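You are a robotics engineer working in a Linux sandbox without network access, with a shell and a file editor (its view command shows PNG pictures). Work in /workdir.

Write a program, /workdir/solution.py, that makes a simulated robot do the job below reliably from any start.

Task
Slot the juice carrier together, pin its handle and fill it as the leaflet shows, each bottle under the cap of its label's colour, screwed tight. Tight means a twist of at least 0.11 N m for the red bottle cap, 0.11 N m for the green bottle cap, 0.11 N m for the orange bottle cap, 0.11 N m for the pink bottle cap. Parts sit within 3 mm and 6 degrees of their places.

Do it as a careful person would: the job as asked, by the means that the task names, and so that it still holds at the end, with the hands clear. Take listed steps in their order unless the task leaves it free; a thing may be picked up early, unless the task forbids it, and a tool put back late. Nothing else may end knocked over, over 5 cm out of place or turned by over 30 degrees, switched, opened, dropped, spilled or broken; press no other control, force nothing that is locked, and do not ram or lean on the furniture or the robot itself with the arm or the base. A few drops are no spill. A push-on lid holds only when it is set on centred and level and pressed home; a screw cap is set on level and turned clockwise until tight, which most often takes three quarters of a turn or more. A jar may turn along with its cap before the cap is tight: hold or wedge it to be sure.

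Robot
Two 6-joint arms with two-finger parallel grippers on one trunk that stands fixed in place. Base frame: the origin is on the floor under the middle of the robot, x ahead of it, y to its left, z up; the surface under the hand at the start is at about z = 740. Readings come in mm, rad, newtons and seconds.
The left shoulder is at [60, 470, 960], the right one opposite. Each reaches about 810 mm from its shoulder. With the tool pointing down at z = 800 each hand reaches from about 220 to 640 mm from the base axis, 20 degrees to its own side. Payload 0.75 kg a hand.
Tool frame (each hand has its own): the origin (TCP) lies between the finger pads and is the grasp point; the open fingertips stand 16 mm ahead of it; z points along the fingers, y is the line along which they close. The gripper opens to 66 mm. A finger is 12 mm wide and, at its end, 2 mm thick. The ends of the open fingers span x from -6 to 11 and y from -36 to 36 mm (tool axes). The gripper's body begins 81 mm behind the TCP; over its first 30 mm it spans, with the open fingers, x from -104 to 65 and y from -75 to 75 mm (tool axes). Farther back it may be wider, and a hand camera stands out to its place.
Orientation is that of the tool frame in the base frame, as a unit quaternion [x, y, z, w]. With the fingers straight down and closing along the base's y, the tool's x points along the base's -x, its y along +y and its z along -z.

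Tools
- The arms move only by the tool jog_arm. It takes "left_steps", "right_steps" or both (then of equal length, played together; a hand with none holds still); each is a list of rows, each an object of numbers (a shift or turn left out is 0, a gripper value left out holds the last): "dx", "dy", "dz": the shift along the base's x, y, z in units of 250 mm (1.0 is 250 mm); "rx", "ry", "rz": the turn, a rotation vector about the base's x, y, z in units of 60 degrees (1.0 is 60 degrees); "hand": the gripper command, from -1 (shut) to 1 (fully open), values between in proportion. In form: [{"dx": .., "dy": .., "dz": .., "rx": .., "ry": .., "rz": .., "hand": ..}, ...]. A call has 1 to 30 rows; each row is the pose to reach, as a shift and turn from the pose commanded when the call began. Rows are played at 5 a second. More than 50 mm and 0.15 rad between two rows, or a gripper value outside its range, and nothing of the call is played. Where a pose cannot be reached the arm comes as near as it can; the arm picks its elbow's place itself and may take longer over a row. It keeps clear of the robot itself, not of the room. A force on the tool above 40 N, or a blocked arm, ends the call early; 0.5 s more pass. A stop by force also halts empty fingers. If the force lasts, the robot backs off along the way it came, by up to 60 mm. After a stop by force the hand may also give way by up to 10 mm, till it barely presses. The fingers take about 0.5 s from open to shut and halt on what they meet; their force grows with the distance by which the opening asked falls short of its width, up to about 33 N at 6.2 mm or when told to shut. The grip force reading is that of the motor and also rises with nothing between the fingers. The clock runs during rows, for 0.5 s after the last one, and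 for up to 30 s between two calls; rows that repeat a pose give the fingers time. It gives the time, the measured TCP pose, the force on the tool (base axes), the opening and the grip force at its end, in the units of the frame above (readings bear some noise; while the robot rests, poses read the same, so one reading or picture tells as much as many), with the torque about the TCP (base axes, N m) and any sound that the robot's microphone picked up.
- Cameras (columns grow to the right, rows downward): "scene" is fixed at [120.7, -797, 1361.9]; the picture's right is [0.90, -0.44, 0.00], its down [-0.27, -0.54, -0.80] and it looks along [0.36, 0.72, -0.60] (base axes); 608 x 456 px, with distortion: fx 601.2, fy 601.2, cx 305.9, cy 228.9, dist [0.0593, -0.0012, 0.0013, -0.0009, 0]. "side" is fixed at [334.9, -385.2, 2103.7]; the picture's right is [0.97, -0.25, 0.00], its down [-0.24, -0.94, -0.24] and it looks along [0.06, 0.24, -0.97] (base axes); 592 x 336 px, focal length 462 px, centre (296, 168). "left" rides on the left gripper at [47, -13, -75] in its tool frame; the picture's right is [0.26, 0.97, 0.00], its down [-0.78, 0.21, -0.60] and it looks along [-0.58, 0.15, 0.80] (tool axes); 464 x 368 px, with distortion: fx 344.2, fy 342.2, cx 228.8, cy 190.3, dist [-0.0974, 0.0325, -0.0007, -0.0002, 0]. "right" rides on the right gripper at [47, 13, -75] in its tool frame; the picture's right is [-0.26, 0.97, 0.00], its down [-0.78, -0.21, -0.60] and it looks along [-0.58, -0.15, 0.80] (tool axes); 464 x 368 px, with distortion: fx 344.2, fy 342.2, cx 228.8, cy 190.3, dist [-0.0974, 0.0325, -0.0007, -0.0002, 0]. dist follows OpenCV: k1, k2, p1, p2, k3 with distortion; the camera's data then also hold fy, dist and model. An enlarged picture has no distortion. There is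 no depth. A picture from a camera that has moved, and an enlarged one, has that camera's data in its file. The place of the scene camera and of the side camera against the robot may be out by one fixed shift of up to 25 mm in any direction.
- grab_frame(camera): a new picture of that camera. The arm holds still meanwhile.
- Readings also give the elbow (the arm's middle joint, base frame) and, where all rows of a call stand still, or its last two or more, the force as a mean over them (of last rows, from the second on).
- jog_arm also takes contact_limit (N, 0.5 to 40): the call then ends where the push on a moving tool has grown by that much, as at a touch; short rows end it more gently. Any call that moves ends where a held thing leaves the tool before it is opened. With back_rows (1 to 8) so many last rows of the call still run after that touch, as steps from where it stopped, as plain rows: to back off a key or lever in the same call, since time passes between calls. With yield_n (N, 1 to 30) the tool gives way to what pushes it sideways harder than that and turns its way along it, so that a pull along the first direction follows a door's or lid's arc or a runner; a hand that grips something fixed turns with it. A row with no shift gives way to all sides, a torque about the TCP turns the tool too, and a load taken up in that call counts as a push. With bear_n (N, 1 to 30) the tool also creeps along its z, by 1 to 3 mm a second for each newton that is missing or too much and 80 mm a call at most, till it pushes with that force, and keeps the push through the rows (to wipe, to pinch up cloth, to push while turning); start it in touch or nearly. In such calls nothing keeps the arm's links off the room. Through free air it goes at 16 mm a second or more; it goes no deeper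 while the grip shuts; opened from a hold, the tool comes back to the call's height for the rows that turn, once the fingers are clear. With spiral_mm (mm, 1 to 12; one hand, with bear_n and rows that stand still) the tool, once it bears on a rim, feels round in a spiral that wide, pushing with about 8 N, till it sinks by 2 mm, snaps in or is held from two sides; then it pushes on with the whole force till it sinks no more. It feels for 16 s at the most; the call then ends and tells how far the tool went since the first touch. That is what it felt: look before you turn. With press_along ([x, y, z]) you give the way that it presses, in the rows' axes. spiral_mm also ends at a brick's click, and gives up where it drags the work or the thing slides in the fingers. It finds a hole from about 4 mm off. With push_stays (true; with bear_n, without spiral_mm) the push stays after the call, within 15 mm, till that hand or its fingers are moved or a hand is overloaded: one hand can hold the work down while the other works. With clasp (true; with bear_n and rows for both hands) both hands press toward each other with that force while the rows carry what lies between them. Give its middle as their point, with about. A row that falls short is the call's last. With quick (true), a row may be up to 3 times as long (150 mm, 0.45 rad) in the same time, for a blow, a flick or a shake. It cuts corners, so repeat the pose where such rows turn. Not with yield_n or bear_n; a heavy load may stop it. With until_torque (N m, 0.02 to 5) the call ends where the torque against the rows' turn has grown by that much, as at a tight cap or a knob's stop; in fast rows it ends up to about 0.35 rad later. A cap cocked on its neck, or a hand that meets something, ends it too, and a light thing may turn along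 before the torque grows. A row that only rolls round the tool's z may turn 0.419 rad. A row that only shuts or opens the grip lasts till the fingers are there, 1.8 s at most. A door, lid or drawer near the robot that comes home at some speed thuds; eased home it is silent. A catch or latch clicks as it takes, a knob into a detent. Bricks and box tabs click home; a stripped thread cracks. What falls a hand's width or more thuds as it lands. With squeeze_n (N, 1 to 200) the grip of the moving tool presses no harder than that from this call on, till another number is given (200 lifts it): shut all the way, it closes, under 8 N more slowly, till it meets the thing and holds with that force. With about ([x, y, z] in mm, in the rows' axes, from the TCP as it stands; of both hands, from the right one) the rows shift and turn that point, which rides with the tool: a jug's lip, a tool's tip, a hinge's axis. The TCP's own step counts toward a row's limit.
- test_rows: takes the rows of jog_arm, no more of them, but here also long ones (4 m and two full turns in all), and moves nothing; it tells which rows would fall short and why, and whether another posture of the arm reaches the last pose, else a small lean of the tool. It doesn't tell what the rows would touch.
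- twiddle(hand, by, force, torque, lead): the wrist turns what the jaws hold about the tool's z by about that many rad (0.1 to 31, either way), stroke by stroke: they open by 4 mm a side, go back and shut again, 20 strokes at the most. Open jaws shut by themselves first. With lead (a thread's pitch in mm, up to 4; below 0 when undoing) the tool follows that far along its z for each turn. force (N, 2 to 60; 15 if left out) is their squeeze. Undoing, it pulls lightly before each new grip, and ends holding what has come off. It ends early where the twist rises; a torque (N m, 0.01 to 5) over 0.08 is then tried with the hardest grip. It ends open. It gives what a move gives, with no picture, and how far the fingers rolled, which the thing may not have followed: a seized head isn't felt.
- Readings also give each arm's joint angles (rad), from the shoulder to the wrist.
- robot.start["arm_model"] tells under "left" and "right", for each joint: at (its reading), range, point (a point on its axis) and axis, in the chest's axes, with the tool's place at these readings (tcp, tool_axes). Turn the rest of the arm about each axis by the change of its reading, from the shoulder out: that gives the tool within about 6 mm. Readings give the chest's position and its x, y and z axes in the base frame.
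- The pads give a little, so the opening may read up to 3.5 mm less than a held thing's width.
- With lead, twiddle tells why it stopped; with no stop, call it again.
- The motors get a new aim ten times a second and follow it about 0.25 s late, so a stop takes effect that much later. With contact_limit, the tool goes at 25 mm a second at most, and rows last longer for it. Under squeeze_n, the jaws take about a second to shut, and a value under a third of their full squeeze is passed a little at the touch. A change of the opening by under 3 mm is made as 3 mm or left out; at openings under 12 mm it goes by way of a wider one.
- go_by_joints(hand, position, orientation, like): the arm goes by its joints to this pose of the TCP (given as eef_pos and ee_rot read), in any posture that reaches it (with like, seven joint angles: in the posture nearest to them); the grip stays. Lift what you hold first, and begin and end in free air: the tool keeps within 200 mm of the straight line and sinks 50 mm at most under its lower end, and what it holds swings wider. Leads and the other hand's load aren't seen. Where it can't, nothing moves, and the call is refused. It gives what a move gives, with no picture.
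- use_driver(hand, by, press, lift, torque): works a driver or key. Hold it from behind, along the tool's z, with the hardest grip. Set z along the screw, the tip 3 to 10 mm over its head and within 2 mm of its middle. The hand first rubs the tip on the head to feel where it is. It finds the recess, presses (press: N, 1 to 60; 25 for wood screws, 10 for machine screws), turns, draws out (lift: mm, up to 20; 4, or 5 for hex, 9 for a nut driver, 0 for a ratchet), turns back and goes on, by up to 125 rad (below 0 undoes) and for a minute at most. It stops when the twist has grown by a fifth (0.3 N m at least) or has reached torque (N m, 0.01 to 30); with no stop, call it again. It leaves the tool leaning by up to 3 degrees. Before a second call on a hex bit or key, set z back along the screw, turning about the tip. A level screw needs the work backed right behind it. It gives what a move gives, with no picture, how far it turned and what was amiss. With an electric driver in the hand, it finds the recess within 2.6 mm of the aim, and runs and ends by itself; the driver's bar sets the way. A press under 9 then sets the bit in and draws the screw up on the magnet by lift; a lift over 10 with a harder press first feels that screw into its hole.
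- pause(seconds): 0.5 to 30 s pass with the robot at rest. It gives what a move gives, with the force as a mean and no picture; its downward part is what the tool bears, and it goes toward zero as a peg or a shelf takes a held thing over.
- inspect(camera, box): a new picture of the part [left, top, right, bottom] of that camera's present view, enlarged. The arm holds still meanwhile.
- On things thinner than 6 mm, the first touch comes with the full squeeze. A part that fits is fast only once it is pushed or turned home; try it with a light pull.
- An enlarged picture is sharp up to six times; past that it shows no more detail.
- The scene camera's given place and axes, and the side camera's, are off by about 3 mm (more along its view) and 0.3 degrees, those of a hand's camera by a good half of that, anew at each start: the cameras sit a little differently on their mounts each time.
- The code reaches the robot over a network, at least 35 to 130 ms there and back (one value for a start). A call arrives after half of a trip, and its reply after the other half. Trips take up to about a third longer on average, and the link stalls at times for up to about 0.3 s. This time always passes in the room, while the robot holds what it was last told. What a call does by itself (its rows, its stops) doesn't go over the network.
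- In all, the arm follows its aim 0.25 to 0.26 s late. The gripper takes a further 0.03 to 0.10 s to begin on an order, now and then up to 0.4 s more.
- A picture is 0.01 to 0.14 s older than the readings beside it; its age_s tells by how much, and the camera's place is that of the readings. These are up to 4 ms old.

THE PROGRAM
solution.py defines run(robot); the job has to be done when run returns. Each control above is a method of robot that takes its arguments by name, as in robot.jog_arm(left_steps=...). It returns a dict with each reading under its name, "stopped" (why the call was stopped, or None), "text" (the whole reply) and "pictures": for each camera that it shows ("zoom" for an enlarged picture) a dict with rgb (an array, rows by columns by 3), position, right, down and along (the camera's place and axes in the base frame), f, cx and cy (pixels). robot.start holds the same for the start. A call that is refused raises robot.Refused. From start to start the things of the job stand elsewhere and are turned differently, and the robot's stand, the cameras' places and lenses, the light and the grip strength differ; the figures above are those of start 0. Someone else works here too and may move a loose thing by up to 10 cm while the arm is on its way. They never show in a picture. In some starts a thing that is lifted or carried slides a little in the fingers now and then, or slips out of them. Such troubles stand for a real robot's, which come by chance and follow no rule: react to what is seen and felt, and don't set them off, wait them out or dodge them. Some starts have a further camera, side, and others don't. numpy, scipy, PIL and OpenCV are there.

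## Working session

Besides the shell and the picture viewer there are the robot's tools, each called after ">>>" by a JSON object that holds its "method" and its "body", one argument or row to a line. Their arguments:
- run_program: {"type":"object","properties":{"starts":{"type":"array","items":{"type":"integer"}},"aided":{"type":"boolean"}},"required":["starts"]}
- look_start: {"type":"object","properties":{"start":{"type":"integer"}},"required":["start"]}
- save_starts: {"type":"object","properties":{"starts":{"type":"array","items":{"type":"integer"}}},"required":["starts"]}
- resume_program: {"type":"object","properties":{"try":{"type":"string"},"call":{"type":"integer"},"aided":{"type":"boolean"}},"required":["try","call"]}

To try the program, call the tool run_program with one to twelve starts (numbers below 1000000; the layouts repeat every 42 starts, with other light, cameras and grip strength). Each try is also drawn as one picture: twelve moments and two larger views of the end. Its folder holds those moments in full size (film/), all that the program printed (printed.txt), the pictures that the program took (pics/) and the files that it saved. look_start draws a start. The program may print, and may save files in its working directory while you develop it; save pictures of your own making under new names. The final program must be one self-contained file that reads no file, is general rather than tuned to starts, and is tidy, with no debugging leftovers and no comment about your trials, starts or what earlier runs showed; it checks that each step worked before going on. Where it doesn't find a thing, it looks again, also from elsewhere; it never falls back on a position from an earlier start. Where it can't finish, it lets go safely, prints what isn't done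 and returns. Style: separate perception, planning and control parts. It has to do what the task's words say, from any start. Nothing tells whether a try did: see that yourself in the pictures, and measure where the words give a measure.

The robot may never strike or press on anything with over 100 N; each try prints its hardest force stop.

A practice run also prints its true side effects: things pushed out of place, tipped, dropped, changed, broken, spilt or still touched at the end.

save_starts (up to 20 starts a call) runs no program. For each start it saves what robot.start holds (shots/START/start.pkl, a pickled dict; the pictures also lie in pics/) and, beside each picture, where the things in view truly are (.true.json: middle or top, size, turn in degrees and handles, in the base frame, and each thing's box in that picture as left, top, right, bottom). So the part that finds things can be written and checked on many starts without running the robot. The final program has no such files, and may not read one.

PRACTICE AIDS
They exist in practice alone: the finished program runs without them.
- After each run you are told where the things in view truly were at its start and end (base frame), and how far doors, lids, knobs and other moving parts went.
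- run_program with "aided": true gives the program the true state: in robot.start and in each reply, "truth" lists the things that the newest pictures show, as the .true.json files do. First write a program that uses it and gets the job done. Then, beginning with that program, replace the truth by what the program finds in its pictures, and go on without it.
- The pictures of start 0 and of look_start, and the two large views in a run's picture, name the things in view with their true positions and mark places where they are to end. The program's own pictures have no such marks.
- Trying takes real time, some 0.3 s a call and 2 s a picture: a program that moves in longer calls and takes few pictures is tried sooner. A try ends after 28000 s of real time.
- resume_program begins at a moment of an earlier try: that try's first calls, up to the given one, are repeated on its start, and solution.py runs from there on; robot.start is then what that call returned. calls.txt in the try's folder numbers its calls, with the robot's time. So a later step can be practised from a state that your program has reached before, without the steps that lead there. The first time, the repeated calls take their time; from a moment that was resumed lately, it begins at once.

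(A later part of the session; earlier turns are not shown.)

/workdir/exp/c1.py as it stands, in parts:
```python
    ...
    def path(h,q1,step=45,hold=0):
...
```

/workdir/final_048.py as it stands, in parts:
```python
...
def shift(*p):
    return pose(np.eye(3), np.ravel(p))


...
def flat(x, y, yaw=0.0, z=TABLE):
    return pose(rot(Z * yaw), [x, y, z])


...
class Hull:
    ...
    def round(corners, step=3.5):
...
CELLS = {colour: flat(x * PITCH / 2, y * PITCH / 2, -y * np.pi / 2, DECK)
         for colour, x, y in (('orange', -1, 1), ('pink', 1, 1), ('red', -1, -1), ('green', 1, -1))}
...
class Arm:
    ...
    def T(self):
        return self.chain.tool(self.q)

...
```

View /workdir/runs/049_start41/film.png

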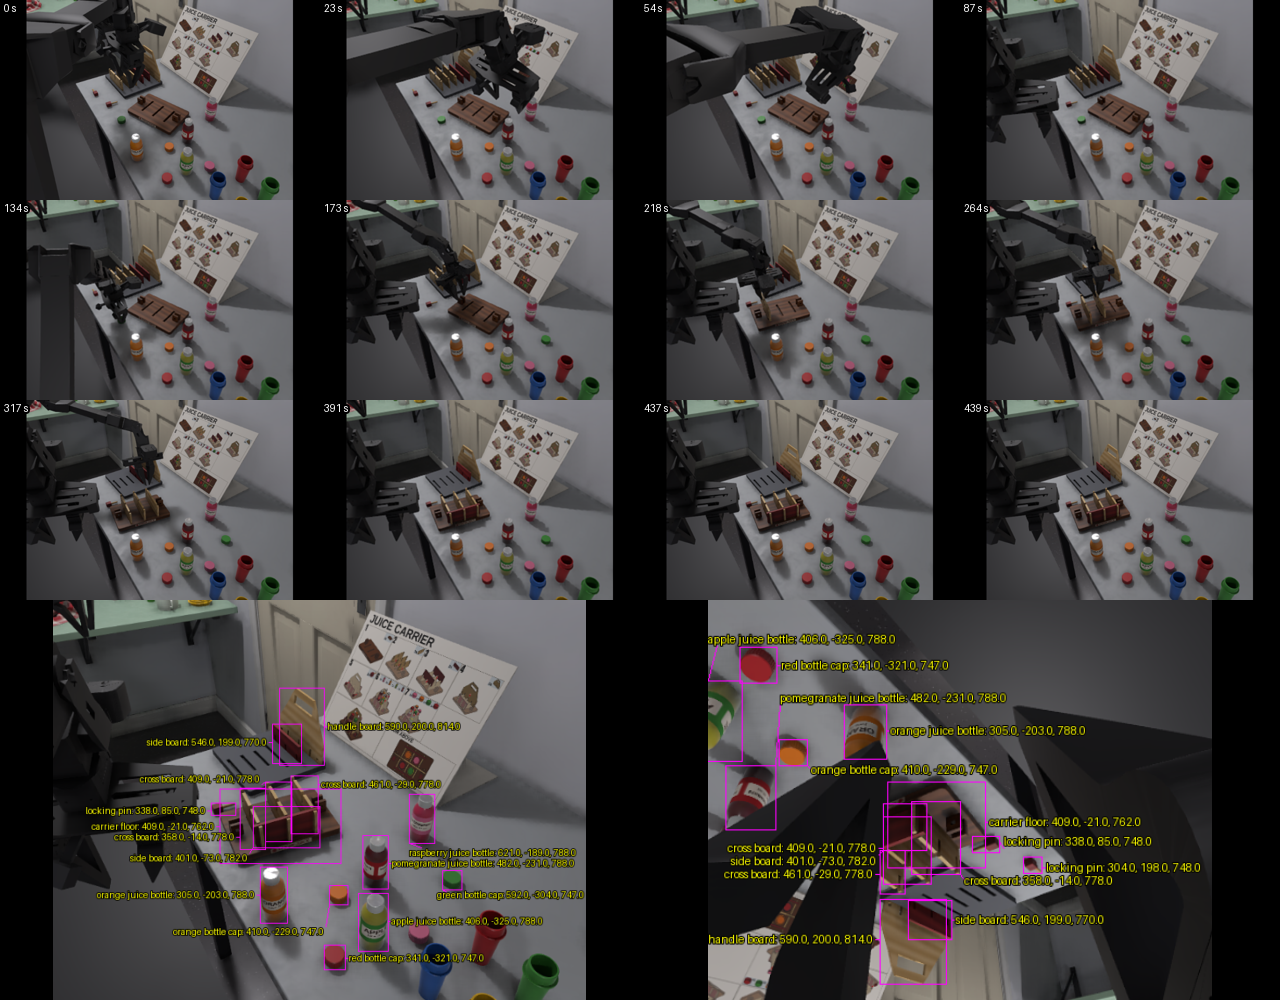

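```bash
cd /workdir && cat > t38.py <<'E'
import numpy as np,glob,cv2,sys
sys.path[:0]=['/workdir']
import final_048 as S
E={32:((390,46,-43),[(352,81),(390,46),(428,11)],[(354,8)],(390,46),[(323,97),(446,-17)],dict(red=(354,45),green=(391,10),orange=(390,83),pink=(427,48))),
33:((394,-31,-141),[(435,1),(394,-31),(354,-64)],[(361,9),(426,-72)],(394,-31),[(323,-78),(454,28)],dict(red=(399,6),green=(357,-28),orange=(430,-35),pink=(389,-68))),
34:((391,-160,-69),[(372,-111),(391,-160),(409,-208)],[(342,-178),(439,-141)],(391,-160),[(353,-84),(413,-242)],dict(red=(358,-143),green=(376,-194),orange=(405,-126),pink=(424,-175))),
35:((376,-161,-79),[(365,-110),(375,-161),(386,-212)],[(324,-171),(427,-151)],(375,-161),[(384,-245),(350,-81)],dict(red=(345,-142),green=(356,-191),orange=(396,-130),pink=(406,-182))),
36:((375,-85,-123),[(404,-41),(375,-84),(347,-127)],[(332,-55),(419,-113)],(376,-84),[(321,-149),(414,-9)],dict(red=(369,-48),green=(340,-91),orange=(412,-77),pink=(381,-121))),
37:((398,-40,-145),[(440,-10),(397,-40),(355,-71)],[(367,2),(427,-83)],(397,-41),[(461,15),(324,-81)],dict(red=(405,-4),green=(361,-35),orange=(433,-44),pink=(392,-76))),
38:((374,-85,-133),[(410,-47),(374,-85),(339,-123)],[(336,-49),(412,-121)],(375,-85),[(311,-141),(426,-18)],dict(red=(373,-47),green=(338,-84),orange=(412,-83),pink=(375,-123))),
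39:((382,-81,-134),[(418,-44),(382,-81),(345,-118)],[(344,-45),(419,-118)],(382,-81),[(317,-135),(434,-14)],dict(red=(382,-45),green=(344,-81),orange=(418,-81),pink=(382,-117))),
40:((390,-63,-137),[(428,-27),(391,-62),(353,-98)],[(355,-24),(427,-100)],(391,-62),[(324,-114),(445,1)],dict(red=(391,-24),green=(355,-62),orange=(426,-65),pink=(389,-100)))}
for k,(f,c,s,h,p,b) in E.items():
    F=S.flat(f[0],f[1],f[2]*S.DEG)
    off=lambda xy,Ts:min(np.linalg.norm((F@T)[:2,3]-xy) for T in Ts)
    print(k,'boards %.1f'%max([off(x,S.CROSS_PLACES) for x in c]+[off(x,S.SIDE_PLACES) for x in s]+[off(h,[S.HANDLE_PLACE])]),'pins',[round(float(off(x,[T@S.shift(13.5,0,0) for T in S.PIN_PLACES])),1) for x in p],'bottles',[round(float(off(x,[S.CELLS[n]])),1) for n,x in b.items()])
def sheet(files,name,cols):
    ims=[]
    for f in files:
        im=cv2.imread(f);im=cv2.resize(im,(400,317),interpolation=cv2.INTER_AREA);im=(255*(im/255)**.7).astype(np.uint8)
        cv2.putText(im,f.split('start')[1].replace('/pics/',' '),(4,16),0,.5,(0,255,255),1);ims.append(im)
    ims+=[ims[0]*0]*(-len(ims)%cols)
    cv2.imwrite(name,np.vstack([np.hstack(ims[i:i+cols]) for i in range(0,len(ims),cols)]))
hand=lambda r:sorted([f for f in glob.glob(f'runs/{r}/pics/*.png') if 'left' in f or 'right' in f],key=lambda f:int(f.split('/')[-1].split('_')[0]))
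sheet(hand('048_start38')[-16:-4]+hand('049_start40')[-16:-4],'v/a.jpg',4)
sheet([f'runs/049_start41/pics/{n}.png' for n in('275_left','276_zoom','328_left','329_zoom','330_zoom','350_left','351_zoom','352_zoom')],'v/b.jpg',4)
E
python t38.py; grep -ho "locking p [^|]*" runs/04[0125]*/log.txt | awk '{print $NF}' | sort | uniq -c | sort -rn | head -20
```

```text
32 boards 0.5 pins [0.5, 0.1] bottles [0.8, 0.8, 1.3, 0.8]
33 boards 0.9 pins [0.8, 0.3] bottles [1.2, 0.9, 0.6, 1.2]
34 boards 0.8 pins [0.7, 1.0] bottles [2.1, 0.4, 1.0, 0.6]
35 boards 1.1 pins [0.3, 2.4] bottles [1.6, 0.7, 0.8, 0.7]
36 boards 1.8 pins [2.7, 1.3] bottles [1.9, 1.9, 1.1, 1.6]
37 boards 1.4 pins [1.3, 1.0] bottles [0.7, 1.6, 2.7, 0.4]
38 boards 1.0 pins [0.1, 0.5] bottles [1.3, 2.4, 1.4, 1.3]
39 boards 1.0 pins [1.3, 1.3] bottles [1.0, 1.4, 1.0, 1.0]
40 boards 1.8 pins [1.0, 1.4] bottles [2.3, 1.8, 1.0, 0.4]
     61 t15
     41 t2
     15 t3
      6 t4
      1 t94
      1 t93
      1 t8
      1 t7
      1 t6
      1 t5
```

View /workdir/v/a.jpg

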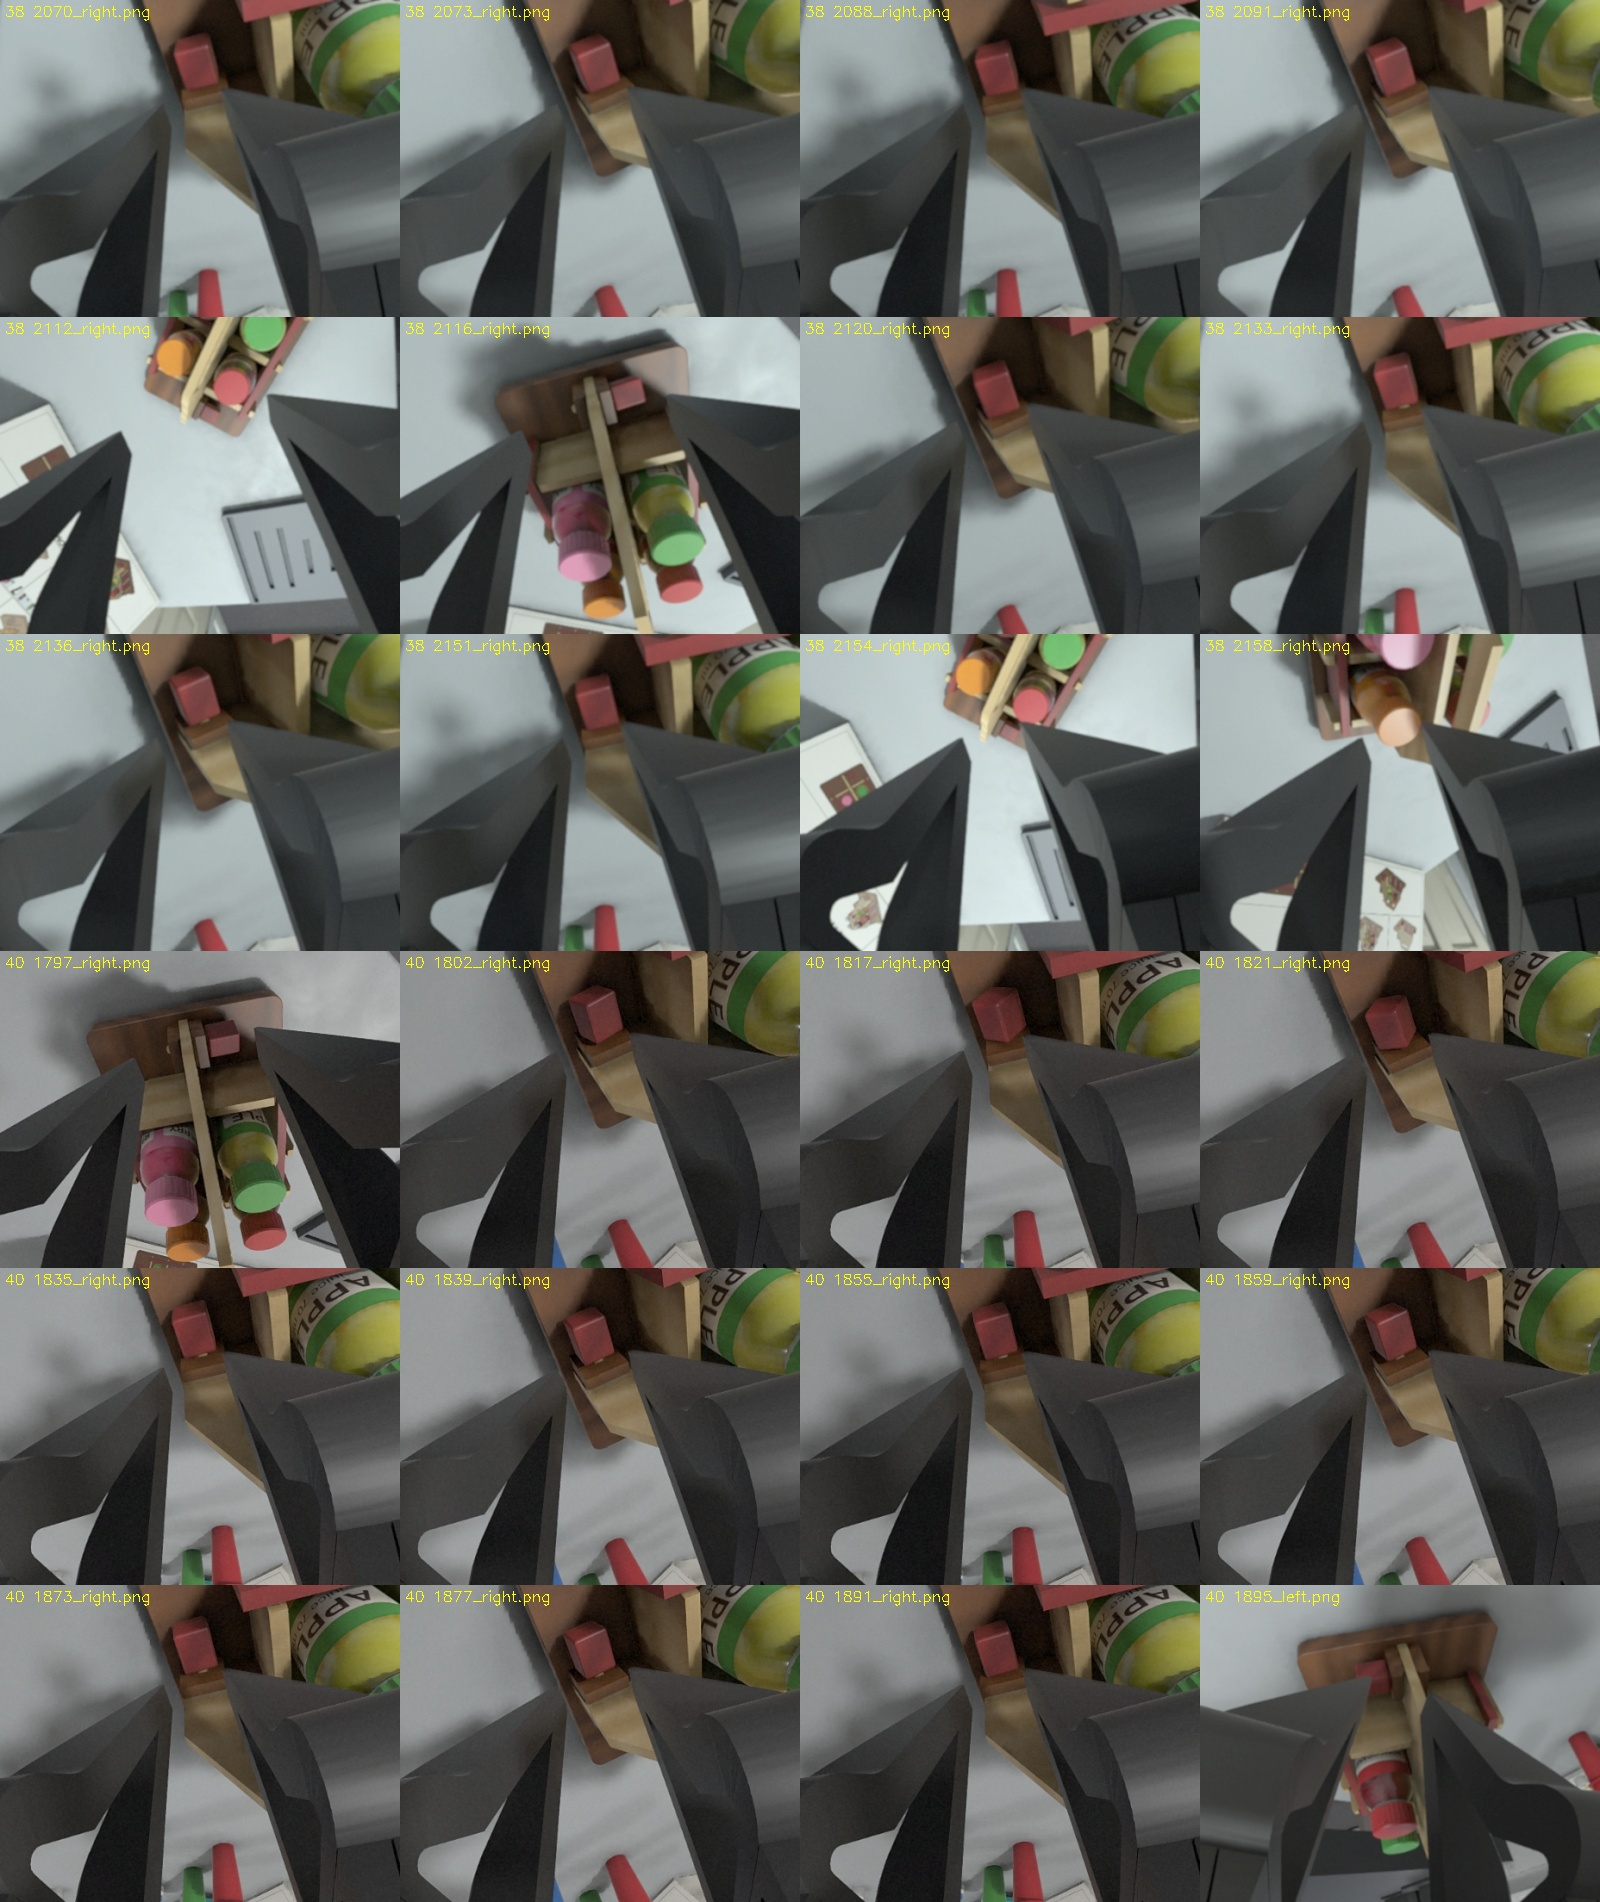

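View /workdir/v/b.jpg

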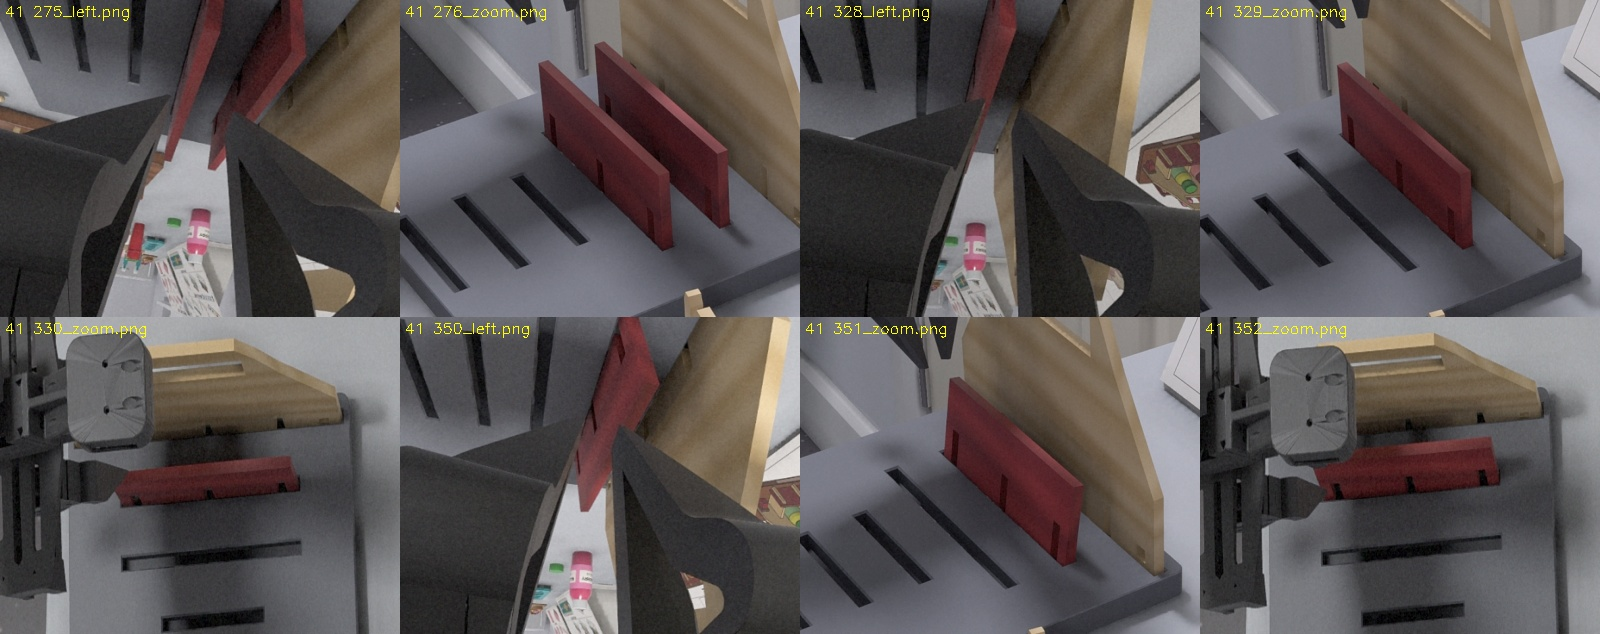

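```bash
cd /workdir && python - <<'E'
import glob,cv2,numpy as np
ims=[]
for r in sorted(glob.glob('runs/04[89]_start*')):
    p=sorted(glob.glob(r+'/pics/*.png'),key=lambda f:int(f.split('/')[-1].split('_')[0]));n=[f.split('_')[-1][:-4] for f in p]
    print(r[-2:],'searches at',[p[i].split('/')[-1].split('_')[0] for i in range(len(n)-1) if n[i] in('scene','side') and n[i+1]=='zoom'])
    if r.endswith('41'): continue
    z=[f for f,k in zip(p,n) if k=='zoom']
    for f in (z[-2],z[-1]):
        im=cv2.resize(cv2.imread(f),(260,200),interpolation=cv2.INTER_AREA);im=(255*(im/255)**.75).astype(np.uint8);cv2.putText(im,r[-2:],(4,18),0,.6,(0,255,255),2);ims.append(im)
cv2.imwrite('v/a.jpg',np.vstack([np.hstack(ims[i:i+6]) for i in range(0,18,6)]))
E
cmp solution.py runs/049_start39/solution.py && echo same file
```

```text
32 searches at ['359', '363', '605']
33 searches at ['109', '153', '348', '958', '962']
34 searches at ['1521']
35 searches at ['754', '849']
36 searches at ['314', '628']
37 searches at ['325', '1972', '2009']
38 searches at ['2108']
39 searches at []
40 searches at []
41 searches at ['343', '384', '390']
same file
```

View /workdir/v/a.jpg

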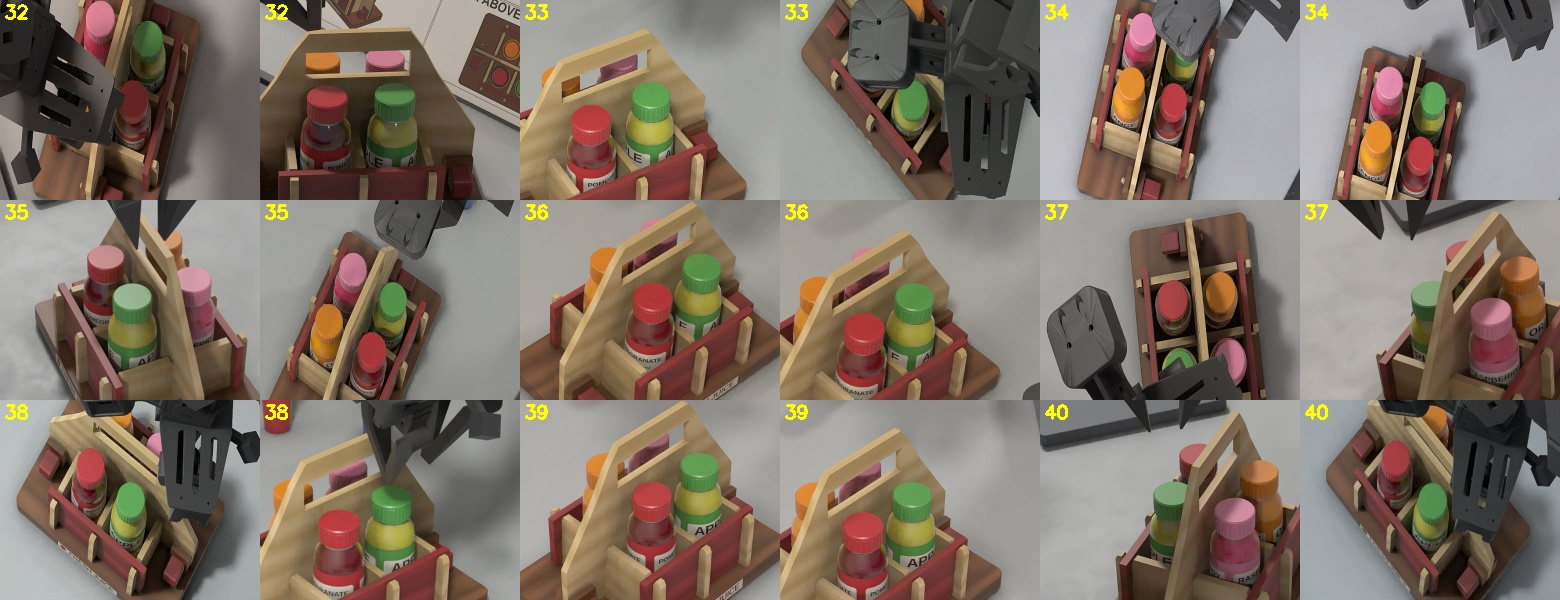

